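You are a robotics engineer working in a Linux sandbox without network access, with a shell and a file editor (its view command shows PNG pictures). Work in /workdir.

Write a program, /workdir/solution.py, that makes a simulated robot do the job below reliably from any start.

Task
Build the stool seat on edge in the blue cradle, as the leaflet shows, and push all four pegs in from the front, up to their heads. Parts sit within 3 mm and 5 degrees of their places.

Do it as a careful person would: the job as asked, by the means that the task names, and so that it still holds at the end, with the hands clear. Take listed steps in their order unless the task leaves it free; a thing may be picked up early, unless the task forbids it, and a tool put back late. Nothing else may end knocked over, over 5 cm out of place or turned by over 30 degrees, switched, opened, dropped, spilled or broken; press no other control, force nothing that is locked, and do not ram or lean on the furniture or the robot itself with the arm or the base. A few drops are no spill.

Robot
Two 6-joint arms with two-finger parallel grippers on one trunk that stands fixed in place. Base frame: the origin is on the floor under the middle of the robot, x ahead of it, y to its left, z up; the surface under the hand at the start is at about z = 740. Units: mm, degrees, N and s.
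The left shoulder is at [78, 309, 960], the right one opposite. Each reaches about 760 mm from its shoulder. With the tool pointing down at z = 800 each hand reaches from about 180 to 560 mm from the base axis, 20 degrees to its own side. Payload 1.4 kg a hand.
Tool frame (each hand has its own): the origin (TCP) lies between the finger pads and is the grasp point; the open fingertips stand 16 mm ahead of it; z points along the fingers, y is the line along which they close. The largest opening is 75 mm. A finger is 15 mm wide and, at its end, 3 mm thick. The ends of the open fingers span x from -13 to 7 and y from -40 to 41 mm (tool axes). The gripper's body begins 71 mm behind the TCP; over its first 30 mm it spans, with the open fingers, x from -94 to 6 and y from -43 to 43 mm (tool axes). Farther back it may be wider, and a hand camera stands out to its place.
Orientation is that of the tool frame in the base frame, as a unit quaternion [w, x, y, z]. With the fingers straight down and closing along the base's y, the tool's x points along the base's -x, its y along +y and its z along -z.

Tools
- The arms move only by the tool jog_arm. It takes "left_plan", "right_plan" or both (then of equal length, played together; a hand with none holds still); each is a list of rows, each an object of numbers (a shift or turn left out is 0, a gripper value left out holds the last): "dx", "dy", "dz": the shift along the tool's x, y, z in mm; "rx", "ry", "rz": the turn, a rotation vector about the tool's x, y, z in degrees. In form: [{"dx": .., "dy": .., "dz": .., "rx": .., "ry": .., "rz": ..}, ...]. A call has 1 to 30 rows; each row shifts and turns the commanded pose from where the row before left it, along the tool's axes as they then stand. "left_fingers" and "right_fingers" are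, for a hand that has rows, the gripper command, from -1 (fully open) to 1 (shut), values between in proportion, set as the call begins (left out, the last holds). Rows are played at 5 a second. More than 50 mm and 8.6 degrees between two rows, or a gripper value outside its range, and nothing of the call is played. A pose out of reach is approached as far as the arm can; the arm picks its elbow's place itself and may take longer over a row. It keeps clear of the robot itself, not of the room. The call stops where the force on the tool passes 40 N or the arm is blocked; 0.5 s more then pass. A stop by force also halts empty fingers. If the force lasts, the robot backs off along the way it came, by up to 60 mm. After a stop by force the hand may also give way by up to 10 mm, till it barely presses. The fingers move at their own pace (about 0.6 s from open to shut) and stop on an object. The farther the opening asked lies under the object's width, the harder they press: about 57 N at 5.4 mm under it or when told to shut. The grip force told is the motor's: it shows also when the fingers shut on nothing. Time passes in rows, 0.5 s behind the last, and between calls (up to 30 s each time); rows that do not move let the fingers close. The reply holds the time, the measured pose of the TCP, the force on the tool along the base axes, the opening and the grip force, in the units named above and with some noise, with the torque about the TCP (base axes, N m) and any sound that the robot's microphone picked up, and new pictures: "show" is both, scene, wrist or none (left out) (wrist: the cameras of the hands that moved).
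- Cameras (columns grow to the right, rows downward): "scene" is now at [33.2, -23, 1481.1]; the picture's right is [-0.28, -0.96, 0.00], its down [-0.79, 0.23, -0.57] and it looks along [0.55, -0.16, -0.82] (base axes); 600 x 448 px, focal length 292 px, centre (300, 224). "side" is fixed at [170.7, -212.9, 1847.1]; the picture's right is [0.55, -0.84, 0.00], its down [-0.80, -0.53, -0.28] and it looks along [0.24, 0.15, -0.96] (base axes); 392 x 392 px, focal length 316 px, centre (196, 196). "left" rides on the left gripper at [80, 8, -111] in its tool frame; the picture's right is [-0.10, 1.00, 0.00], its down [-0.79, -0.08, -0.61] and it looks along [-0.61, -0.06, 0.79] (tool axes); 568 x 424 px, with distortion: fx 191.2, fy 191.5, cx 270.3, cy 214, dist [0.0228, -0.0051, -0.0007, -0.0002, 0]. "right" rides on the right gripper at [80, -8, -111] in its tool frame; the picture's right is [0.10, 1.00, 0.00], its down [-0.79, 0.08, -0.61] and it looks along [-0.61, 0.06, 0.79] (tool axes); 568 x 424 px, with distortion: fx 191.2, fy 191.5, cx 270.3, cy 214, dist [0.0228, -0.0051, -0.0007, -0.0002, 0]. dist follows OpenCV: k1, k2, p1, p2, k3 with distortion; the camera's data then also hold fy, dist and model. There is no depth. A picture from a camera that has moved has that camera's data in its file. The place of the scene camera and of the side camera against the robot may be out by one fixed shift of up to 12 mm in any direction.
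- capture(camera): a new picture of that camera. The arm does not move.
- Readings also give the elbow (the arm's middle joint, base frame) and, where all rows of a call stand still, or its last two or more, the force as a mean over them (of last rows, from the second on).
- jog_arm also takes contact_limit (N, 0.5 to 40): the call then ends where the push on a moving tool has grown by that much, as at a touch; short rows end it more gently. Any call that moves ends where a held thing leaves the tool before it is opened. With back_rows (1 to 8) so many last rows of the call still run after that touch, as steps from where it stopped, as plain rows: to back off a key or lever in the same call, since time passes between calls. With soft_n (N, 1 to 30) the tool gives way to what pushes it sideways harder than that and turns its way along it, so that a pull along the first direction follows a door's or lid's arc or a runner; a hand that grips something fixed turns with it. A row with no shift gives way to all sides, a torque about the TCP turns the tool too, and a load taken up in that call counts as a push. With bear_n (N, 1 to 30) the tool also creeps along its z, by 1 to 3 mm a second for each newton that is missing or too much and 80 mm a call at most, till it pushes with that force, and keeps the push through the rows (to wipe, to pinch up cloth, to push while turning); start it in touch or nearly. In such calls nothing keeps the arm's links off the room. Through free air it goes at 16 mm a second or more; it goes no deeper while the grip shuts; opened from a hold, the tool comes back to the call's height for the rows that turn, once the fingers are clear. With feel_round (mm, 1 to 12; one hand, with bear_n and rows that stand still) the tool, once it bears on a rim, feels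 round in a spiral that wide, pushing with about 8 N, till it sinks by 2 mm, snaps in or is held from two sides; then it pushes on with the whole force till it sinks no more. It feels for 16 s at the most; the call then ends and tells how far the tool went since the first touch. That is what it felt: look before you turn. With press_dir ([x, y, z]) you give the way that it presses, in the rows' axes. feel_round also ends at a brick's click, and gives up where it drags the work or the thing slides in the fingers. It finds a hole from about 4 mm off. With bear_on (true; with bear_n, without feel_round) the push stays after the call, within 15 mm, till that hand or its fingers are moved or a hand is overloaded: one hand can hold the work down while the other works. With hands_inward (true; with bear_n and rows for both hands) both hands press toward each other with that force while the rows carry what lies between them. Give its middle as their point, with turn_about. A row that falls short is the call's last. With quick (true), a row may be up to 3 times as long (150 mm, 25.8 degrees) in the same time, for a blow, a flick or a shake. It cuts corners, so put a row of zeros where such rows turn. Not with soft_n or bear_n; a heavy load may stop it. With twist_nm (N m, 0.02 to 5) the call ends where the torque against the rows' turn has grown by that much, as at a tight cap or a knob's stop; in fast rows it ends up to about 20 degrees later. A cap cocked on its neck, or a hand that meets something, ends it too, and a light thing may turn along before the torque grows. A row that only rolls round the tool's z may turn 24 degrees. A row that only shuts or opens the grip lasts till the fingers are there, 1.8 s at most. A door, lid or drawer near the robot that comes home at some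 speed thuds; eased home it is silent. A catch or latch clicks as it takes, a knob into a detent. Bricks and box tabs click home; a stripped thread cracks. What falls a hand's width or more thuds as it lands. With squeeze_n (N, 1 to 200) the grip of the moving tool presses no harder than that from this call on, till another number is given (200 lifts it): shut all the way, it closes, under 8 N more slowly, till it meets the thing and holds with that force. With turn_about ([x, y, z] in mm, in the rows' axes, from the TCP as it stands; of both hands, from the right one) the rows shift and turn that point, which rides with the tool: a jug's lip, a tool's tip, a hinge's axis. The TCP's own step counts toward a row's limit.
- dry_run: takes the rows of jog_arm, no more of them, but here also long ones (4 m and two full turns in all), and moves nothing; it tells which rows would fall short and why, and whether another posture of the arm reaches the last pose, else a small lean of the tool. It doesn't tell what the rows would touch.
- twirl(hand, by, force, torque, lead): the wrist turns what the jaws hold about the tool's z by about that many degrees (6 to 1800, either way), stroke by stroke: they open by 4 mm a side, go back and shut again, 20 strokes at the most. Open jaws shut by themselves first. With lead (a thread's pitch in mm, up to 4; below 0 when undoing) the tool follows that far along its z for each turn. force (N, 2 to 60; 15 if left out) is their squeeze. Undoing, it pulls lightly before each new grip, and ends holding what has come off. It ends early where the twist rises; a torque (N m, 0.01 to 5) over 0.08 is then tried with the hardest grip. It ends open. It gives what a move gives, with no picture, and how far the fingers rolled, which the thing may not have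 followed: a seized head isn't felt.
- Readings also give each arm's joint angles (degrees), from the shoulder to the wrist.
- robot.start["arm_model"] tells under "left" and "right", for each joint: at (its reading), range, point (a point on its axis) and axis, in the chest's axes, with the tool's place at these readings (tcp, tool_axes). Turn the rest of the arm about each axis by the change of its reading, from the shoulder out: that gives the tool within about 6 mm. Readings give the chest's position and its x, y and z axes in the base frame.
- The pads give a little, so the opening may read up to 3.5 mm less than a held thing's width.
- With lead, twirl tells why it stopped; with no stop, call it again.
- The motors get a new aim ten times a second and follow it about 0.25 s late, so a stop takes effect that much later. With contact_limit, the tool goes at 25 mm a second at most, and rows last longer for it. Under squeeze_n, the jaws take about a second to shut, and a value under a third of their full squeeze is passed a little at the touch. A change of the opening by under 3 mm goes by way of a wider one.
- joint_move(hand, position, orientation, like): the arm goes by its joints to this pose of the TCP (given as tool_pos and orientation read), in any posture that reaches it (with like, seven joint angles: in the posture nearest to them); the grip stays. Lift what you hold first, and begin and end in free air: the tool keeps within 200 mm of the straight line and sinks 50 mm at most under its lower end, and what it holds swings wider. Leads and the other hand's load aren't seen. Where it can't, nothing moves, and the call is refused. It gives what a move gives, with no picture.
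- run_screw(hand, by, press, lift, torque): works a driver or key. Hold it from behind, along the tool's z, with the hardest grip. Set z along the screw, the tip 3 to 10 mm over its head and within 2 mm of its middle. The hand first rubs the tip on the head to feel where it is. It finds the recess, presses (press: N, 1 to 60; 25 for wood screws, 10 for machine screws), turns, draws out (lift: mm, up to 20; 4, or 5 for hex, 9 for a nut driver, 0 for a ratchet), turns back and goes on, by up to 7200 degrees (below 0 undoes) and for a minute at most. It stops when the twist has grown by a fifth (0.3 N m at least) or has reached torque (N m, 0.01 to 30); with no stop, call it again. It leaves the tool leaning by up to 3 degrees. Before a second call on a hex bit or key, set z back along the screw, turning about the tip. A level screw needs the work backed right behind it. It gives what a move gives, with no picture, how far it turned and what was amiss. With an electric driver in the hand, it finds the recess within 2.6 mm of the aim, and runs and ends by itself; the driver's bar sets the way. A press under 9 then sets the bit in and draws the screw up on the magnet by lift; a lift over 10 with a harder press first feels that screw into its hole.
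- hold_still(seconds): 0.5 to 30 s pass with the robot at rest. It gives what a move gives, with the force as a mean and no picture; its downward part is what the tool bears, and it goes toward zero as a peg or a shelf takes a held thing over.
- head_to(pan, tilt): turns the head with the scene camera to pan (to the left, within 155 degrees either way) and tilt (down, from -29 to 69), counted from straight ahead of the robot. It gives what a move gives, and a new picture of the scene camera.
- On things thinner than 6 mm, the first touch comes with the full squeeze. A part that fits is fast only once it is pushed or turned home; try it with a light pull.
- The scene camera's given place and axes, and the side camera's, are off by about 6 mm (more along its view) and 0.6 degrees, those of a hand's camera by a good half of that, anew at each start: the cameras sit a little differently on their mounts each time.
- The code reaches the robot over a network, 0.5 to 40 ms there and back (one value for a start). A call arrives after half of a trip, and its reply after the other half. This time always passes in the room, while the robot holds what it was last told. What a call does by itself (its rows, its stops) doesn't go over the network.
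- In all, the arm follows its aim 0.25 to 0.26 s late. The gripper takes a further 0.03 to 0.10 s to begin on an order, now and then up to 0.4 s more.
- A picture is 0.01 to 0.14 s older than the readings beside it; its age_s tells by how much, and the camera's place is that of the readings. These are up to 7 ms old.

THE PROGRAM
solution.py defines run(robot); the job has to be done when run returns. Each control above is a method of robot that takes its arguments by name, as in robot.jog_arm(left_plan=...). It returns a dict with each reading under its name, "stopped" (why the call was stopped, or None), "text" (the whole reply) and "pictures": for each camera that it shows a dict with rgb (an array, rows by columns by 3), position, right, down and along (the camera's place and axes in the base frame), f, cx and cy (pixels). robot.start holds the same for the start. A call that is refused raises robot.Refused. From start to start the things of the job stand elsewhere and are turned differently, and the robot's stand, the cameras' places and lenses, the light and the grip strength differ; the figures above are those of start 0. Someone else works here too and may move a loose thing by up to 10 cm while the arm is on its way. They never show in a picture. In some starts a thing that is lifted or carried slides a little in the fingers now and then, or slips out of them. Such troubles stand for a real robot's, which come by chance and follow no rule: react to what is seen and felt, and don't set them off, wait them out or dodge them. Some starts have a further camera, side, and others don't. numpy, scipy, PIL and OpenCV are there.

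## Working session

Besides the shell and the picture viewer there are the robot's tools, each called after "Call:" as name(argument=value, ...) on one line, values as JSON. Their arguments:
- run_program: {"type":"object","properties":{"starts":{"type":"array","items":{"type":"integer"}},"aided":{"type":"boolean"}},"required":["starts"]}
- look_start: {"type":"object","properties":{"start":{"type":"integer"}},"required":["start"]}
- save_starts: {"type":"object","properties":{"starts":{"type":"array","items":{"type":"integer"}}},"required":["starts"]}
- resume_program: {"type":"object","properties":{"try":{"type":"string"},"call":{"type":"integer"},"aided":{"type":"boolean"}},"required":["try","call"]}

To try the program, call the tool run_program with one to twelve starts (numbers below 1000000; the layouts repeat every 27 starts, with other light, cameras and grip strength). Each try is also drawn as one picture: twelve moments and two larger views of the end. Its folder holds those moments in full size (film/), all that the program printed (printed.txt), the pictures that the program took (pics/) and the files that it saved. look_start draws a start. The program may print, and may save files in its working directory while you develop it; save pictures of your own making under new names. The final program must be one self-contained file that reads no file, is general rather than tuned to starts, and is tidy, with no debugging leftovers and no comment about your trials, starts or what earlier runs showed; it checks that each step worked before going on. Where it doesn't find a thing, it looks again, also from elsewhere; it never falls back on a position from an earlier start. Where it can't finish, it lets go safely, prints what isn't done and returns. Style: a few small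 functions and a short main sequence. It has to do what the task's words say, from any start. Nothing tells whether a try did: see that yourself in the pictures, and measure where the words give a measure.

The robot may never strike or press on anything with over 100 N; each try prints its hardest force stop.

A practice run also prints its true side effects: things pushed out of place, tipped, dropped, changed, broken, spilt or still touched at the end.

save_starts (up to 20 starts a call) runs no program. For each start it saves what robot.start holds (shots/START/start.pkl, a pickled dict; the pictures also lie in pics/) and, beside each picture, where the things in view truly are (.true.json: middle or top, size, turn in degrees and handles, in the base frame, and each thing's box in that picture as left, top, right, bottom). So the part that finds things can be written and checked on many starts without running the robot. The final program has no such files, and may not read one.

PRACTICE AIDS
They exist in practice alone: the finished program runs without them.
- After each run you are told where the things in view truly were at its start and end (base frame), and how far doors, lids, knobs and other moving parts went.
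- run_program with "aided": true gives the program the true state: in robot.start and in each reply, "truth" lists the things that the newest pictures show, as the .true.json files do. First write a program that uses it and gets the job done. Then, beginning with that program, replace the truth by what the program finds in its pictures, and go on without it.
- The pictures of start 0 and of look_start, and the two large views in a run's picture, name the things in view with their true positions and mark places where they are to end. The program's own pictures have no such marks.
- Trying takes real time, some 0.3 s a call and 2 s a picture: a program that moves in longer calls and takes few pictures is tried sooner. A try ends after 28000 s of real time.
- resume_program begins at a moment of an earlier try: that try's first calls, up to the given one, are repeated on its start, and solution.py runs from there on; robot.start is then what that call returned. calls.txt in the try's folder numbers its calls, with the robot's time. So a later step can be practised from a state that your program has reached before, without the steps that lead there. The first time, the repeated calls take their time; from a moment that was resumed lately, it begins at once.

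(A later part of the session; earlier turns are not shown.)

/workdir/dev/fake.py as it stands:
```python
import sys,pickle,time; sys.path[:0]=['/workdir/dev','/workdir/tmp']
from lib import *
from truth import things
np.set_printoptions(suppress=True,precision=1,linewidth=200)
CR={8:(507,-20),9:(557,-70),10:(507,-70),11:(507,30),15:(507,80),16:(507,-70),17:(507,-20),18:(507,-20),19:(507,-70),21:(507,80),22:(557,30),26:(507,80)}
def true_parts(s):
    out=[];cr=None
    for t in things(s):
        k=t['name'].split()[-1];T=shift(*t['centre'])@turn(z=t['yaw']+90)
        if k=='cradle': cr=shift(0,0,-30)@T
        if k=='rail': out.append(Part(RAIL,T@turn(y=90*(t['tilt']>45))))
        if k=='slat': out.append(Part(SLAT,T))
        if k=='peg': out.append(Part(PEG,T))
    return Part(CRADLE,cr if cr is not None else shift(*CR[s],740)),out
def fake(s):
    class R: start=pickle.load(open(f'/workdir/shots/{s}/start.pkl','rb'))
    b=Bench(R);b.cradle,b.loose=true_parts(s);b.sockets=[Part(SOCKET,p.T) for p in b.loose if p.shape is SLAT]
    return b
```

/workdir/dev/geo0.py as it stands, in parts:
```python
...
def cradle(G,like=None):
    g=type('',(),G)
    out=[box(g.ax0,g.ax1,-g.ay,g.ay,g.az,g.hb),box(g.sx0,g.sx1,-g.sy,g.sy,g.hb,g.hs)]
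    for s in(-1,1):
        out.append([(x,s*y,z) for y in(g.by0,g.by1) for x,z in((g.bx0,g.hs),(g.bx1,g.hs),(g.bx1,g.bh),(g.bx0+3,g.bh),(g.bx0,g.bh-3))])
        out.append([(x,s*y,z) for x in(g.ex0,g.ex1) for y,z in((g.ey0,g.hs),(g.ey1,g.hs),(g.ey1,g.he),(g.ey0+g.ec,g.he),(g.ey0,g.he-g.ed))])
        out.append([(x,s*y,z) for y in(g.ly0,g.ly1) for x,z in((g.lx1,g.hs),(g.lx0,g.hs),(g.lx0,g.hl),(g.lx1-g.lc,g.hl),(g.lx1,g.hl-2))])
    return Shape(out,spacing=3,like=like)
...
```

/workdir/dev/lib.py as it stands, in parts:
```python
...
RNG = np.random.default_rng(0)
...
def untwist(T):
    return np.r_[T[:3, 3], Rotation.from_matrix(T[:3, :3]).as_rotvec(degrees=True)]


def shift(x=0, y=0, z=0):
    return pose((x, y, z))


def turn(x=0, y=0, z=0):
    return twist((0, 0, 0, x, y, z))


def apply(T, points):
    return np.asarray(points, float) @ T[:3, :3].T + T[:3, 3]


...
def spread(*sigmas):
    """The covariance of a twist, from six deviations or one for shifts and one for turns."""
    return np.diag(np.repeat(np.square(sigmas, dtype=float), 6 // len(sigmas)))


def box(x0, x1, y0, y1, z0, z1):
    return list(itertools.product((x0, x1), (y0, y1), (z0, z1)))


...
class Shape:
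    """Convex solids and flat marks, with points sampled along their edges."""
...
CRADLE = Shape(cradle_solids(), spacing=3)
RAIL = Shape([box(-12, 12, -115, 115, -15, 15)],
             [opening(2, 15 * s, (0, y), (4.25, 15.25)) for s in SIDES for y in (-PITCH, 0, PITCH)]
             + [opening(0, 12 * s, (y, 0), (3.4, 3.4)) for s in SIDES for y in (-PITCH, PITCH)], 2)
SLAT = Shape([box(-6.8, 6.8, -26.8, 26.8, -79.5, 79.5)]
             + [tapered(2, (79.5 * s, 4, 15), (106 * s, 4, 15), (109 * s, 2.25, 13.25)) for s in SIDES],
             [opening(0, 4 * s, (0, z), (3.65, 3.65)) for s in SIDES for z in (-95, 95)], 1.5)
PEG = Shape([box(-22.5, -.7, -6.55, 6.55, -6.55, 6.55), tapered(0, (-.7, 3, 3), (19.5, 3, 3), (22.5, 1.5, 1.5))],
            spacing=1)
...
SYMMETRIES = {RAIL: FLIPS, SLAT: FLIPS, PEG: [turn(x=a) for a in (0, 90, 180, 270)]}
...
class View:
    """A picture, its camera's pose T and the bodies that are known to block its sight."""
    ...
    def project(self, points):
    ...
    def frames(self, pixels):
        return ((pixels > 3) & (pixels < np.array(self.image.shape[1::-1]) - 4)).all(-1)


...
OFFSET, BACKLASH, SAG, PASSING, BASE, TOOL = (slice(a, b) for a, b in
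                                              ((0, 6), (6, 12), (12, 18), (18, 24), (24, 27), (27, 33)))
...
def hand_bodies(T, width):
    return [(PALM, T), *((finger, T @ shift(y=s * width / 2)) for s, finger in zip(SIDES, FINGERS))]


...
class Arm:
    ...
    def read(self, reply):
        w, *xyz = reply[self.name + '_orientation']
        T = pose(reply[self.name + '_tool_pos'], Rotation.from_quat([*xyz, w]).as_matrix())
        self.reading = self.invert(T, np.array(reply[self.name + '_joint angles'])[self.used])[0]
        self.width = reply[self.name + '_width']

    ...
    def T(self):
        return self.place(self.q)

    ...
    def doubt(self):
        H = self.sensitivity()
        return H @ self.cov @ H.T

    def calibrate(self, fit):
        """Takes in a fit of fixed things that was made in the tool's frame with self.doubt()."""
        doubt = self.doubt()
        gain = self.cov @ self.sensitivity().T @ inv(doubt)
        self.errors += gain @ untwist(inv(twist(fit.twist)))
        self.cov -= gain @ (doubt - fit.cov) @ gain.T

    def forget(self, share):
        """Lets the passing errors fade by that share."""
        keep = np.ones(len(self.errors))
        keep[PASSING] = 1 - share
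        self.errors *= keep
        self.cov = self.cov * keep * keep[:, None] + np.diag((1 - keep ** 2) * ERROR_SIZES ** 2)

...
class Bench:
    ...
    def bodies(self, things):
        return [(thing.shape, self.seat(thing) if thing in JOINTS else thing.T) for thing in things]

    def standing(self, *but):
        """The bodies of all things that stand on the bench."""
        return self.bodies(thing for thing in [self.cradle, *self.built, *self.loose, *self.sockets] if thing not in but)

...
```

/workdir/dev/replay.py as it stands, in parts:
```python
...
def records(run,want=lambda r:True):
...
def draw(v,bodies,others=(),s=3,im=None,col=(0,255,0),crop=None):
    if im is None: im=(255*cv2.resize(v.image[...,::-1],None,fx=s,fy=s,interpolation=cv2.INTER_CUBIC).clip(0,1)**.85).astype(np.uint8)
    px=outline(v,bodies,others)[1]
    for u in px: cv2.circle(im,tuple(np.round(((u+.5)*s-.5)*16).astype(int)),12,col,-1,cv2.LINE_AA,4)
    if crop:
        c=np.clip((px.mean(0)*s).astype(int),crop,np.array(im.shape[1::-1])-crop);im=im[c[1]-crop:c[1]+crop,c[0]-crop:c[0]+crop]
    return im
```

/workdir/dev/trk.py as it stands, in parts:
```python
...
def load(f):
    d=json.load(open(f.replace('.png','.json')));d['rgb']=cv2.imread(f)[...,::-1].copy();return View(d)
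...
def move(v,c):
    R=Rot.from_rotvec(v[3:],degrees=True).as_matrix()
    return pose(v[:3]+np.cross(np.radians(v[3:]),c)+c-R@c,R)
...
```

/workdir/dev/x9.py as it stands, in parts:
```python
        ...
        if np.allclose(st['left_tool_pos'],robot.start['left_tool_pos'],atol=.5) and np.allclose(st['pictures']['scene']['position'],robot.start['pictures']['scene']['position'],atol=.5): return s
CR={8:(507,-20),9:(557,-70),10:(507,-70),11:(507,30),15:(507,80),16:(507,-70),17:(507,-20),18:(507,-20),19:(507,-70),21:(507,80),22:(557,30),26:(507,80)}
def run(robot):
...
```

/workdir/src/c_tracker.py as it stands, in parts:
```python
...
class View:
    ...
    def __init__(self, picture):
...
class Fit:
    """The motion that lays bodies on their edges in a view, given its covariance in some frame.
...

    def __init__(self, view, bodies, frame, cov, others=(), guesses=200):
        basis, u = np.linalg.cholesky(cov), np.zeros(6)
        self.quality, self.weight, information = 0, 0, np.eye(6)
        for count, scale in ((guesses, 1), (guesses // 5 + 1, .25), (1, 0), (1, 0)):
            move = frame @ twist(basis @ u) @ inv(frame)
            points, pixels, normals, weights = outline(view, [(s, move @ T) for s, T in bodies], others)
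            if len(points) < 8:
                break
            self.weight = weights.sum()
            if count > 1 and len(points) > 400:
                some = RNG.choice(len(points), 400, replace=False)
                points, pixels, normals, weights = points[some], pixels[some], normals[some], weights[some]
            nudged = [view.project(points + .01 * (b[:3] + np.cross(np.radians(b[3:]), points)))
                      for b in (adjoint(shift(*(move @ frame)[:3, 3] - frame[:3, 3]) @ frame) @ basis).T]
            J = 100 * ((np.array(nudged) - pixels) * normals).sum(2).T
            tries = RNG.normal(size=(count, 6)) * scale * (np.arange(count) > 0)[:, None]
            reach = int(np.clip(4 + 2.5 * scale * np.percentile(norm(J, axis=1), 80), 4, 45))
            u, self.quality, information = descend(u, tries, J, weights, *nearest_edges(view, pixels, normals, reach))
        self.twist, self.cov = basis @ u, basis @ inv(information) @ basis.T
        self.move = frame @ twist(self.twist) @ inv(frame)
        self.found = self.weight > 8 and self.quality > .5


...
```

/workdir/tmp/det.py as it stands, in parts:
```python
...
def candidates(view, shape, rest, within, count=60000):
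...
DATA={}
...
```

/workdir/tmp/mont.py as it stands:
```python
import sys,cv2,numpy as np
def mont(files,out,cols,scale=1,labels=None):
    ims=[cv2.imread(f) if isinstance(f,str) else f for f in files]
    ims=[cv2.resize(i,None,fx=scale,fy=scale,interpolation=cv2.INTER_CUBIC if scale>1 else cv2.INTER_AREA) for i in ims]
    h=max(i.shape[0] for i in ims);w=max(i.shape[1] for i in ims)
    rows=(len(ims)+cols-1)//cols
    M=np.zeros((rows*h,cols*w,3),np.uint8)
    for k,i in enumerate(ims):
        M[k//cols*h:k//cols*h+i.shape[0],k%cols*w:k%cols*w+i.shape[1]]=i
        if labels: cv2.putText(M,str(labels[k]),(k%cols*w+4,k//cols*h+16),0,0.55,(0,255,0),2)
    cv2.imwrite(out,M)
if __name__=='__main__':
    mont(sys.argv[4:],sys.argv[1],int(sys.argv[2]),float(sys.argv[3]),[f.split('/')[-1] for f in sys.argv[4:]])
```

```bash
cd /workdir && sed -i 's/10:(507,-70)/10:(557,-70)/; s/22:(557,30)/22:(507,30)/' dev/fake.py dev/x9.py && python3 - <<'EOF'
import re
s=open('src/c_tracker.py').read()
s=s.replace("""    def __init__(self, view, bodies, frame, cov, others=(), guesses=200):
        basis, u = np.linalg.cholesky(cov), np.zeros(6)
""","""    def __init__(self, view, bodies, frame, cov, others=(), guesses=200, start=0):
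        basis, u = np.linalg.cholesky(cov), np.zeros(6) + start
""")
open('src/c_tracker.py','w').write(s)
EOF
python3 dev/build.py; cat > tmp/cal.py <<'EOF'
from det import *
from replay import records
from fake import fake
for s,d in DATA.items():
    run=f'021_start{s}' if s!=3 else '020_start3'
    b=fake(s);R=records(run,lambda r:r['what']=='fixed');txt=[]
    b.cradle.T=shift(*RNG.normal(size=2)*8)@b.cradle.T if 0 else b.cradle.T
    seen=set()
    for r in R:
        a=b.arms[r['arm']=='right'];a.reading,a.side,a.mount=r['reading'],r['side'],r['mount'];a.forget(1)
        v=r['view'];v.T=a.T@a.mount;v.blockers=hand_bodies(a.T,75)
        n=1 if a.name in seen else 30;seen.add(a.name);t=time.time()
        F=[Fit(v,b.bodies([b.cradle]),a.T,a.doubt(),b.standing(b.cradle),start=RNG.normal(size=6)*(k>0)) for k in range(n)]
        f=max(F,key=lambda f:f.quality);a.calibrate(f)
        txt.append(f'{f.quality:.2f}'+(f'({sum(g.quality>f.quality-.04 for g in F)} {np.sort([g.quality for g in F if norm(g.twist-f.twist)>12]+[0])[-1]:.2f} {time.time()-t:.0f}s)' if n>1 else ''))
        r['T2']=a.T@a.mount;r['hand']=a.T
    for w,r in zip(d['wrist'],(R[4],R[9]) if len(R)==10 else [[r for r in R if r['arm']==n][-1] for n in('left','right')]): w['T']=r['T2'];w['hand']=r['hand']
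    print(s,*txt,[a.errors[OFFSET].round(1) for a in b.arms])
pickle.dump(DATA,open('/workdir/tmp/survey.pkl','wb'))
EOF
cd tmp; python3 cal.py
```

```text
3 0.85(24 0.75 2s) 0.83 0.69 0.81 0.84(11 0.68 2s) 0.74 0.76 0.70 0.74 [array([ 0.4,  1. ,  0.1,  0.5, -0.4,  2.4]), array([ 0.3,  1. ,  0.2, -1.5,  0.2,  1.1])]
0 0.84(16 0.70 2s) 0.76 0.80 0.69 0.79 0.86(6 0.67 2s) 0.78 0.81 0.76 0.83 [array([-0.3,  0.8,  0. , -1.3, -0. ,  0.1]), array([-0.8,  0.7,  0.4, -0.4, -1.9,  2.9])]
10 0.86(9 0.69 2s) 0.81 0.83 0.78 0.83 0.85(8 0.66 2s) 0.76 0.85 0.77 0.87 [array([-0.5,  0.8, -0.2,  1.6, -1.2, -0.9]), array([-0.1,  0.8,  0.3,  1.6, -0.2,  4. ])]
13 0.86(6 0.69 2s) 0.80 0.83 0.72 0.82 0.82(4 0.63 2s) 0.74 0.78 0.75 0.83 [array([-0.7,  1.3,  0.5, -2. , -0.1, -6.1]), array([-0.6,  1.7,  0.8,  4.5, -0.2, -4. ])]
15 0.82(7 0.66 2s) 0.75 0.77 0.66 0.83 0.80(10 0.64 2s) 0.68 0.80 0.70 0.77 [array([-0.2,  1.1,  0.5, -1.1,  1.4, -0. ]), array([-0.6,  2.3,  0.6, -0.2, -2.1, -2.3])]
19 0.84(7 0.67 2s) 0.74 0.79 0.71 0.75 0.79(5 0.60 2s) 0.70 0.80 0.67 0.81 [array([-0.3,  3.3, -0.2,  2.8, -0.2,  0. ]), array([-1.1, -0.4,  1.5, -4. , -2.7,  1.3])]
2 0.86(10 0.72 2s) 0.80 0.82 0.74 0.80 0.80(8 0.61 2s) 0.77 0.79 0.73 0.84 [array([-0.1,  1.9, -0.6,  1. , -0.1,  0.6]), array([0.5, 1.4, 0.4, 1.1, 1.9, 1. ])]
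21 0.84(9 0.66 2s) 0.78 0.79 0.66 0.85 0.85(10 0.68 2s) 0.69 0.78 0.70 0.78 [array([-0.3,  1.2,  0.3,  1.7, -0.6, -2. ]), array([-0.4,  1.6,  0.1, -1.9, -1.2,  2. ])]
22 0.83(4 0.64 2s) 0.75 0.79 0.64 0.78 0.85(10 0.64 2s) 0.71 0.76 0.62 0.82 [array([-0.1,  1.2,  0.5,  0.5,  0.5,  2.4]), array([-0.1,  2.4,  0.6,  1.4, -0.4, -1.2])]
4 0.81(14 0.62 2s) 0.77 0.78 0.67 0.80 0.82(6 0.66 2s) 0.66 0.77 0.69 0.77 [array([-0.4,  1.3,  0.4, -1.2, -0.2, -1.1]), array([-0.6,  1.9,  0.1, -0.6, -1.1, -0.1])]
7 0.84(17 0.68 2s) 0.79 0.82 0.69 0.82 0.83(10 0.69 2s) 0.69 0.80 0.73 0.83 [array([-0.5,  1.6, -0.5, -2.4, -1.6,  0.5]), array([-0.6,  2. ,  0.1, -2. , -0.8,  1.6])]
```

```bash
cd /workdir/tmp && cat > det2.py <<'EOF'
from det import *
DATA=pickle.load(open('/workdir/tmp/survey.pkl','rb'))
def colour(v,shape,T):
    lo,hi=shape.bounds[0];p=apply(T,RNG.uniform(lo,hi,(300,3))*1.0);px=v.project(p);px=np.rint(px[v.frames(px)]).astype(int)
    return np.median(v.image[px[:,1],px[:,0]],0) if len(px) else np.ones(3)
REST={'rail':(RAIL,shift(z=15)),'side':(RAIL,shift(z=12)@turn(y=90)),'slat':(SLAT,shift(z=110+4.5)),'flat':(SLAT,shift(z=7)@turn(y=90)),'peg':(PEG,shift(z=7))}
rows=[]
for s,d in DATA.items():
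    cr,parts=true_parts(s)
    v0=View(d['scene2']);T=cr.T
    f=max((Fit(v0,[(CRADLE,T)],T,spread(10,10,8,.5,.5,1),start=RNG.normal(size=6)) for _ in range(10)),key=lambda f:f.quality);v0.T=inv(f.move)@v0.T
    views=[('S',v0)]
    for n,w in zip('LR',d['wrist']):
        v=View(w);v.T=w['T'];v.blockers=hand_bodies(w['hand'],75);views.append((n,v))
    def within(p):
        l=apply(inv(cr.T),np.c_[p,np.zeros(len(p))]);return (l[:,0]>-200)&(l[:,0]<np.where(abs(l[:,1])<230,170,300))&(abs(l[:,1])<580)
    for n,v in views:
        for k,(shape,rest) in REST.items():
            if k=='peg' and n=='S': continue
            for T,sc in candidates(v,shape,shift(z=744.5)@rest,within,40000)[:6]:
                F=shift(*T[:3,3]);f=Fit(v,[(shape,T)],F,spread(4,4,3,.7,.7,600/norm(shape.points,axis=1).max()**1.3),[(CRADLE,cr.T)],100);T=f.move@T
                e=min(((norm(p.T[:3,3]-T[:3,3]),min(norm(untwist(inv(p.T@S)@T)[3:]) for S in SYMMETRIES[shape]),i) for i,p in enumerate(parts) if p.shape is shape))
                rows.append(dict(s=s,n=n,k=k,sc=sc,q=f.quality,w=f.weight,e=e,c=colour(v,shape,T),T=T,mean=v.image.mean((0,1)),blue=colour(v,CRADLE,cr.T)))
pickle.dump(rows,open('rows.pkl','wb'))
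EOF
time python3 det2.py; cat > rows.py <<'EOF'
import pickle,numpy as np
np.set_printoptions(suppress=True,precision=2,linewidth=220)
R=pickle.load(open('rows.pkl','rb'))
for k in('rail','side','slat','flat','peg'):
  for n in('S','LR'):
    r=[x for x in R if x['k']==k and x['n'] in n]
    T=[x for x in r if x['e'][0]<16 and x['e'][1]<15];F=[x for x in r if x['e'][0]>dict(peg=40,slat=50).get(k,110)];N=[x for x in r if not any(x is y for y in T+F)]
    print(k,n,'true',len({(x['s'],x['e'][2]) for x in T}),'q',np.sort([x['q'] for x in T])[:8],'sc',np.sort([x['sc'] for x in T])[:4],'\n    false q',np.sort([x['q'] for x in F])[-6:],'sc',np.sort([x['sc'] for x in F])[-4:],'near q',np.sort([x['q'] for x in N])[-5:],'err',np.percentile([x['e'][:2] for x in T] or [(0,0)],[50,95],axis=0).ravel())
EOF
python3 rows.py
```

```text
rail S true 20 q [0.41 0.59 0.68 0.72 0.73 0.75 0.75 0.76] sc [0.52 0.68 0.73 0.74] 
    false q [0.43 0.47 0.49 0.5  0.53 0.59] sc [0.61 0.63 0.64 0.65] near q [0.65 0.66 0.67 0.67 0.68] err [5.45 0.69 8.63 2.32]
rail LR true 20 q [0.46 0.68 0.78 0.81 0.82 0.82 0.83 0.83] sc [0.59 0.75 0.76 0.76] 
    false q [0.54 0.56 0.56 0.57 0.59 0.84] sc [0.59 0.59 0.62 0.64] near q [0.64 0.66 0.67 0.67 0.74] err [2.83 0.92 4.72 2.76]
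side S true 1 q [0.76] sc [0.77] 
    false q [0.63 0.63 0.64 0.86 0.86 0.89] sc [0.7  0.7  0.72 0.73] near q [0.7  0.71 0.74 0.74 0.8 ] err [6.96 1.22 6.96 1.22]
side LR true 1 q [0.82] sc [0.82] 
    false q [0.56 0.6  0.65 0.66 0.72 0.89] sc [0.66 0.66 0.68 0.71] near q [0.7  0.73 0.75 0.77 0.79] err [3.45 0.87 3.45 0.87]
slat S true 0 q [] sc [] 
    false q [0.71 0.71 0.73 0.73 0.73 0.74] sc [0.79 0.8  0.8  0.81] near q [] err [0. 0. 0. 0.]
slat LR true 0 q [] sc [] 
    false q [0.74 0.76 0.76 0.82 0.83 0.84] sc [0.77 0.77 0.8  0.8 ] near q [0.49 0.68] err [0. 0. 0. 0.]
flat S true 0 q [] sc [] 
    false q [0.92 0.92 0.92 0.92 0.92 0.93] sc [0.57 0.58 0.59 0.63] near q [] err [0. 0. 0. 0.]
flat LR true 0 q [] sc [] 
    false q [0.68 0.71 0.71 0.74 0.77 0.87] sc [0.53 0.53 0.53 0.54] near q [0.29] err [0. 0. 0. 0.]
peg S true 0 q [] sc [] 
    false q [] sc [] near q [] err [0. 0. 0. 0.]
peg LR true 38 q [0.67 0.67 0.68 0.7  0.7  0.71 0.74 0.75] sc [0.43 0.48 0.48 0.5 ] 
    false q [0.74 0.78 0.8  0.86 0.86 0.94] sc [0.6 0.6 0.6 0.6] near q [0.76] err [5.57 0.61 8.33 2.53]
real	2m8.477s
user	4m3.516s
sys	0m0.545s
```

```bash
cd /workdir/tmp && cat > col.py <<'EOF'
from det import *
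DATA=pickle.load(open('/workdir/tmp/survey.pkl','rb'))
def col(v,p):
    px=v.project(p);px=np.rint(px[v.frames(px)]).astype(int)
    return np.median(v.raw[px[:,1],px[:,0]],0)+.5 if len(px)>.5*len(p) else np.full(3,np.nan)
def inside(shape,T):
    lo,hi=shape.bounds[0];return apply(T,(lo+hi)/2+(hi-lo)*RNG.uniform(-.4,.4,(300,3)))
def ch(c): return np.array([np.log(c[0]/c[1]),np.log(c[1]/c[2]),np.log(c[1]/255)])
for s,d in DATA.items():
    cr,parts=true_parts(s)
    v0=View(d['scene2']);T=cr.T
    f=max((Fit(v0,[(CRADLE,T)],T,spread(10,10,8,.5,.5,1),start=RNG.normal(size=6)) for _ in range(10)),key=lambda f:f.quality);v0.T=inv(f.move)@v0.T
    views=[('S',v0)]
    for n,w in zip('LR',d['wrist']):
        v=View(w);v.T=w['T'];v.blockers=hand_bodies(w['hand'],75);views.append((n,v))
    for n,v in views:
        lum=v.raw.astype(int).min(2);white=np.median(v.raw[(lum>np.percentile(lum,98.5))],0) if (lum>np.percentile(lum,98.5)).any() else np.full(3,255.)
        blue=col(v,apply(cr.T,RNG.uniform((-65,-130,20),(-30,130,20),(300,3))))
        o=[]
        for sh,nm in((SLAT,'slat'),(RAIL,'rail'),(PEG,'peg')):
            c=[ch(col(v,inside(sh,p.T))) for p in parts if p.shape is sh and (n=='S' or (n=='L')==(apply(inv(cr.T),p.T[:3,3])[1]>0))]
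            if c: o.append(f'{nm} {np.nanmedian(c,0)}')
        print(s,n,'white',ch(white),'blue',ch(blue),*o)
EOF
python3 col.py 2>/dev/null
```

```text
3 S white [ 0.    0.02 -0.01] blue [-0.14 -0.2  -0.64] slat [ 0.12  0.21 -0.44] rail [ 0.12  0.28 -0.51] peg [ 0.4   0.46 -0.79]
3 L white [0. 0. 0.] blue [nan nan nan] slat [ 0.14  0.22 -0.57] peg [ 0.39  0.48 -0.59]
3 R white [0.   0.05 0.  ] blue [nan nan nan] rail [ 0.23  0.36 -0.42] peg [ 0.48  0.51 -0.75]
0 S white [-0.01  0.02 -0.  ] blue [-0.12 -0.18 -0.47] slat [ 0.13  0.22 -0.42] rail [ 0.2   0.4  -0.45] peg [ 0.38  0.46 -0.51]
0 L white [0. 0. 0.] blue [-0.14 -0.17 -0.3 ] slat [ 0.16  0.28 -0.62] peg [ 0.32  0.47 -0.33]
0 R white [0. 0. 0.] blue [-0.1  -0.14 -0.35] rail [ 0.1   0.31 -0.13] peg [ 0.41  0.52 -0.46]
10 S white [ 0.01  0.04 -0.01] blue [-0.04 -0.12 -0.4 ] slat [ 0.2   0.26 -0.35] rail [ 0.2   0.38 -0.3 ] peg [ 0.39  0.49 -0.41]
10 L white [0. 0. 0.] blue [-0.05 -0.13 -0.35] slat [ 0.18  0.24 -0.29] peg [ 0.28  0.39 -0.33]
10 R white [0. 0. 0.] blue [-0.05 -0.12 -0.18] rail [ 0.12  0.44 -0.12] peg [ 0.43  0.56 -0.58]
13 S white [-0.    0.01  0.  ] blue [-0.1  -0.17 -0.46] slat [ 0.15  0.24 -0.36] rail [ 0.08  0.26 -0.11] peg [ 0.38  0.45 -0.45]
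13 L white [ 0.01  0.04 -0.01] blue [-0.06 -0.14 -0.44] slat [ 0.21  0.26 -0.37] peg [ 0.43  0.52 -0.47]
13 R white [0.   0.04 0.  ] blue [-0.05 -0.12 -0.41] rail [ 0.16  0.34 -0.17] peg [ 0.43  0.51 -0.45]
15 S white [0. 0. 0.] blue [-0.1  -0.19 -0.66] slat [ 0.13  0.18 -0.3 ] rail [ 0.13  0.3  -0.14] peg [ 0.42  0.47 -0.6 ]
15 L white [ 0.02  0.01 -0.16] blue [-0.13 -0.2  -0.77] slat [ 0.11  0.17 -0.49] peg [ 0.42  0.5  -0.78]
15 R white [ 0.04  0.03 -0.22] blue [nan nan nan] rail [ 0.18  0.34 -0.38] peg [ 0.44  0.52 -0.79]
19 S white [ 0.05  0.05 -0.09] blue [-0.08 -0.15 -0.72] slat [ 0.16  0.28 -0.48] rail [ 0.18  0.35 -0.24] peg [ 0.43  0.46 -0.68]
19 L white [ 0.09  0.1  -0.17] blue [nan nan nan] slat [ 0.17  0.29 -0.6 ] peg [ 0.5   0.57 -0.84]
19 R white [ 0.02  0.06 -0.02] blue [-0.09 -0.17 -0.56] rail [ 0.08  0.34 -0.08] peg [ 0.47  0.53 -0.64]
2 S white [ 0.01  0.01 -0.06] blue [-0.06 -0.1  -0.59] slat [ 0.2   0.33 -0.46] rail [ 0.19  0.4  -0.34] peg [ 0.42  0.52 -0.62]
2 L white [ 0.02  0.08 -0.06] blue [nan nan nan] slat [ 0.21  0.38 -0.74] rail [nan nan nan] peg [ 0.49  0.65 -0.9 ]
2 R white [0.   0.03 0.  ] blue [-0.06 -0.1  -0.44] rail [ 0.25  0.47 -0.31] peg [ 0.48  0.6  -0.6 ]
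21 S white [0.   0.01 0.  ] blue [ 0.01 -0.1  -0.59] slat [ 0.24  0.28 -0.37] rail [ 0.11  0.34 -0.11] peg [ 0.48  0.51 -0.58]
21 L white [0.   0.04 0.  ] blue [-0.04 -0.07 -0.46] slat [ 0.19  0.31 -0.37] peg [ 0.45  0.6  -0.46]
21 R white [ 0.01  0.03 -0.06] blue [-0.06 -0.12 -0.55] rail [ 0.2   0.39 -0.37] peg [ 0.43  0.55 -0.59]
22 S white [ 0.02  0.03 -0.12] blue [-0.1  -0.16 -0.54] slat [ 0.15  0.23 -0.43] rail [ 0.08  0.26 -0.19] peg [ 0.36  0.43 -0.54]
22 L white [ 0.    0.02 -0.14] blue [nan nan nan] slat [ 0.16  0.21 -0.49] peg [ 0.39  0.48 -0.56]
22 R white [-0.  0.  0.] blue [-0.1  -0.17 -0.37] rail [ 0.13  0.29 -0.19] peg [ 0.34  0.43 -0.38]
4 S white [0. 0. 0.] blue [-0.11 -0.18 -0.55] slat [ 0.11  0.18 -0.24] rail [ 0.08  0.27 -0.1 ] peg [ 0.39  0.44 -0.49]
4 L white [0. 0. 0.] blue [-0.09 -0.17 -0.46] slat [ 0.14  0.2  -0.19] peg [ 0.4   0.51 -0.41]
4 R white [ 0.    0.01 -0.  ] blue [nan nan nan] rail [ 0.13  0.3  -0.19] peg [ 0.39  0.47 -0.56]
7 S white [ 0.03  0.06 -0.14] blue [-0.11 -0.15 -0.72] slat [ 0.14  0.25 -0.55] rail [ 0.19  0.37 -0.34] peg [ 0.41  0.5  -0.72]
7 L white [ 0.05  0.07 -0.06] blue [-0.08 -0.14 -0.62] slat [ 0.17  0.25 -0.42] peg [ 0.43  0.52 -0.62]
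7 R white [ 0.01  0.05 -0.13] blue [-0.1  -0.13 -0.72] rail [ 0.21  0.4  -0.46] peg [ 0.43  0.57 -0.72]
```

```bash
cd /workdir/tmp && cat > sock.py <<'EOF'
from det import *
DATA=pickle.load(open('/workdir/tmp/survey.pkl','rb'))
ims=[]
for s in (2,3,0,10,13,21):
    d=DATA[s];cr,parts=true_parts(s);w=d['wrist'][0];v=View(w);v.T=w['T']
    S=Shape([box(-21,21,-36,36,-110,-90)])
    B=[(SLAT,p.T) for p in parts if p.shape is SLAT]+[(S,p.T) for p in parts if p.shape is SLAT]
    im=draw(v,B,s=5)
    c=(v.project(apply(B[0][1],(20,0,-70)))*5).astype(int);c=np.clip(c,300,np.array(im.shape[1::-1])-300)
    ims.append(im[c[1]-300:c[1]+300,c[0]-300:c[0]+300][::-1,::-1])
mont(ims,'m.jpg',3,1)
EOF
python3 sock.py
```

```text
(no output)
```

View /workdir/tmp/m.jpg

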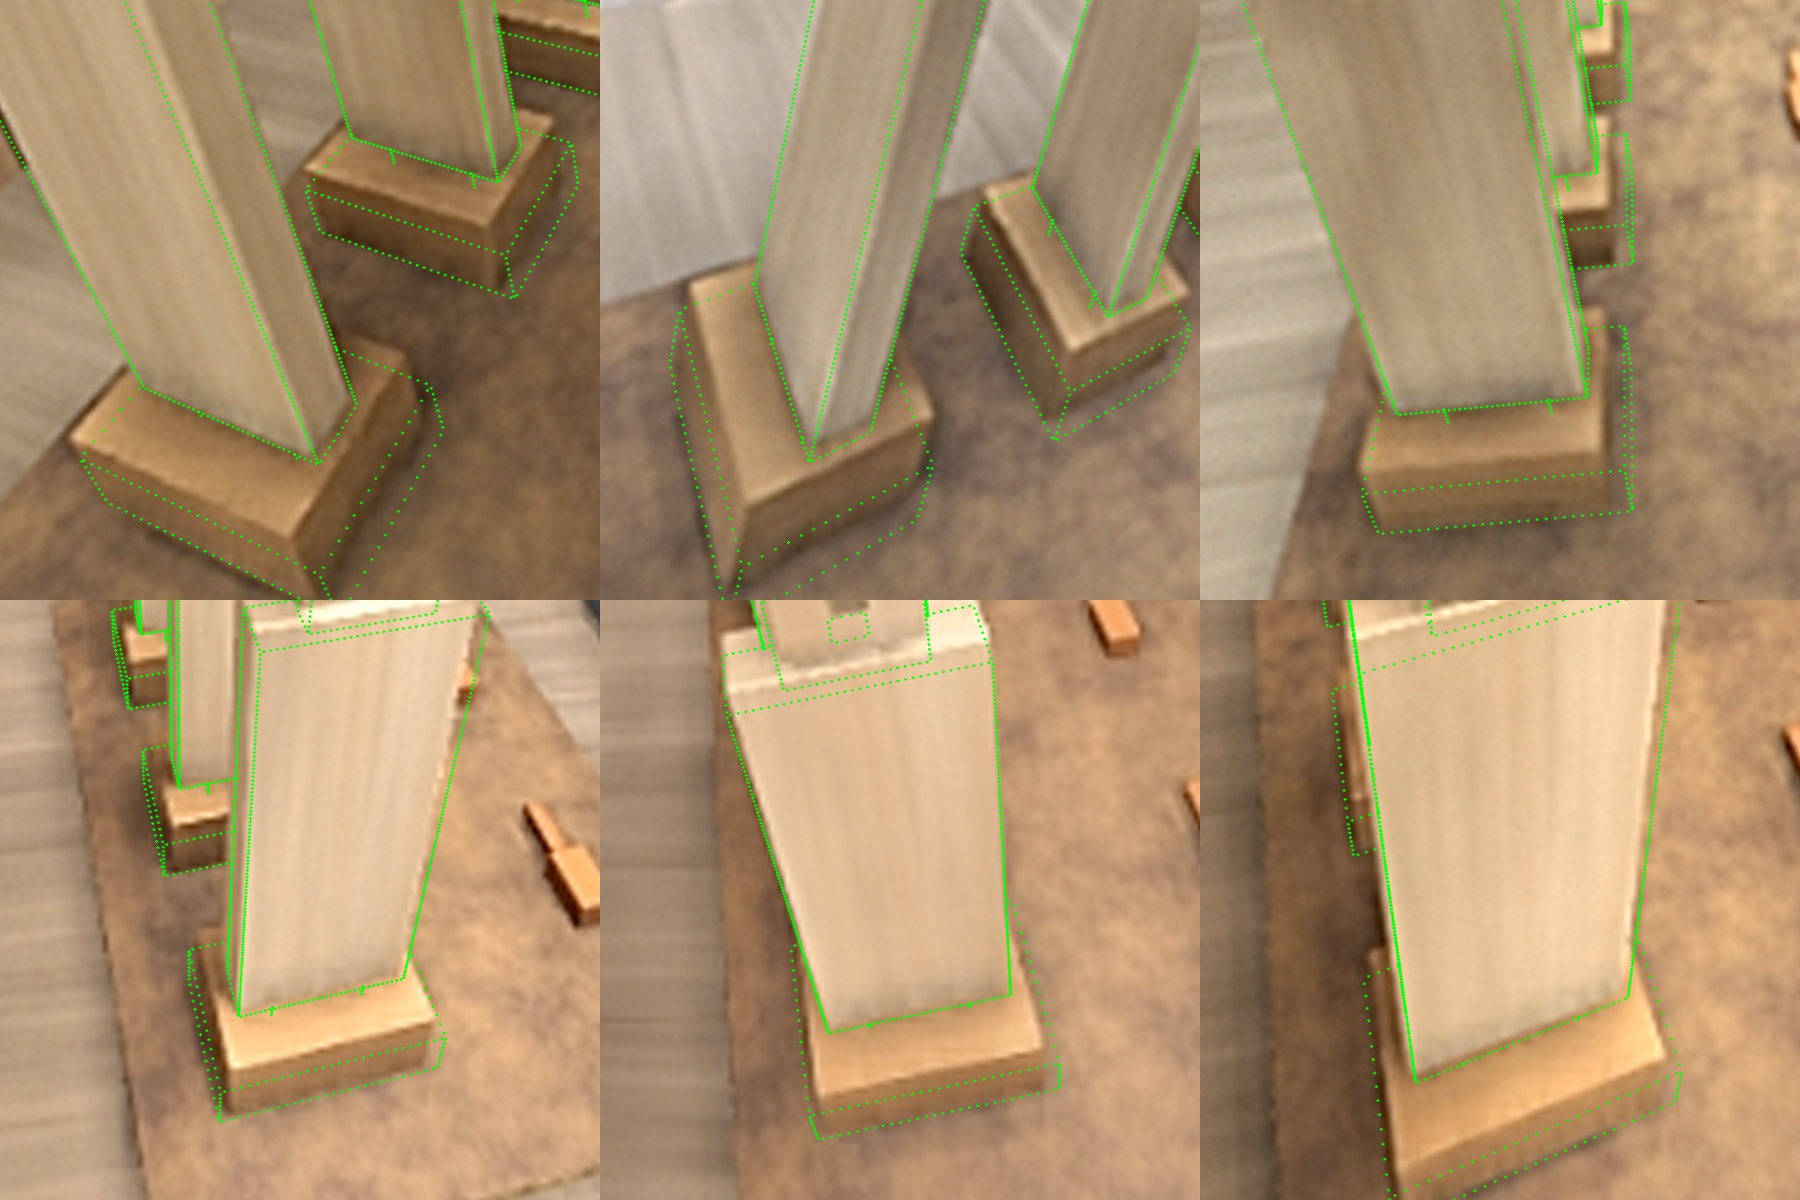

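```bash
cd /workdir/tmp && cat > sock2.py <<'EOF'
from det import *
DATA=pickle.load(open('/workdir/tmp/survey.pkl','rb'))
V=[]
for s,d in DATA.items():
    cr,parts=true_parts(s);w=d['wrist'][0];v=View(w);v.T=w['T'];v.blockers=hand_bodies(w['hand'],75)
    P=[p.T for p in parts if p.shape is SLAT];f=Fit(v,[(SLAT,T) for T in P],P[1],spread(3,.7));V.append((v,[f.move@T for T in P]))
def q(hx,hy,top):
    S=Shape([box(-hx,hx,-hy,hy,-110,top)])
    return np.mean([Fit(v,[(S,T) for T in P],P[1],spread(.3,.1),[(SLAT,T) for T in P],1).quality for v,P in V])
for top in(-82,-80.5,-79):
  for hx in(18,20,22,24): print(top,hx,np.array([q(hx,hy,top) for hy in(29,31,32,33,35)]))
EOF
python3 sock2.py
```

```text
-82 18 [0.29 0.36 0.43 0.39 0.35]
-82 20 [0.51 0.6  0.69 0.61 0.55]
-82 22 [0.47 0.55 0.66 0.57 0.51]
-82 24 [0.37 0.45 0.52 0.44 0.39]
-80.5 18 [0.29 0.37 0.45 0.39 0.34]
-80.5 20 [0.5  0.59 0.69 0.59 0.53]
-80.5 22 [0.52 0.61 0.7  0.6  0.54]
-80.5 24 [0.36 0.44 0.52 0.44 0.38]
-79 18 [0.29 0.36 0.43 0.38 0.34]
-79 20 [0.41 0.49 0.6  0.5  0.44]
-79 22 [0.5  0.56 0.66 0.57 0.5 ]
-79 24 [0.39 0.44 0.53 0.46 0.39]
```

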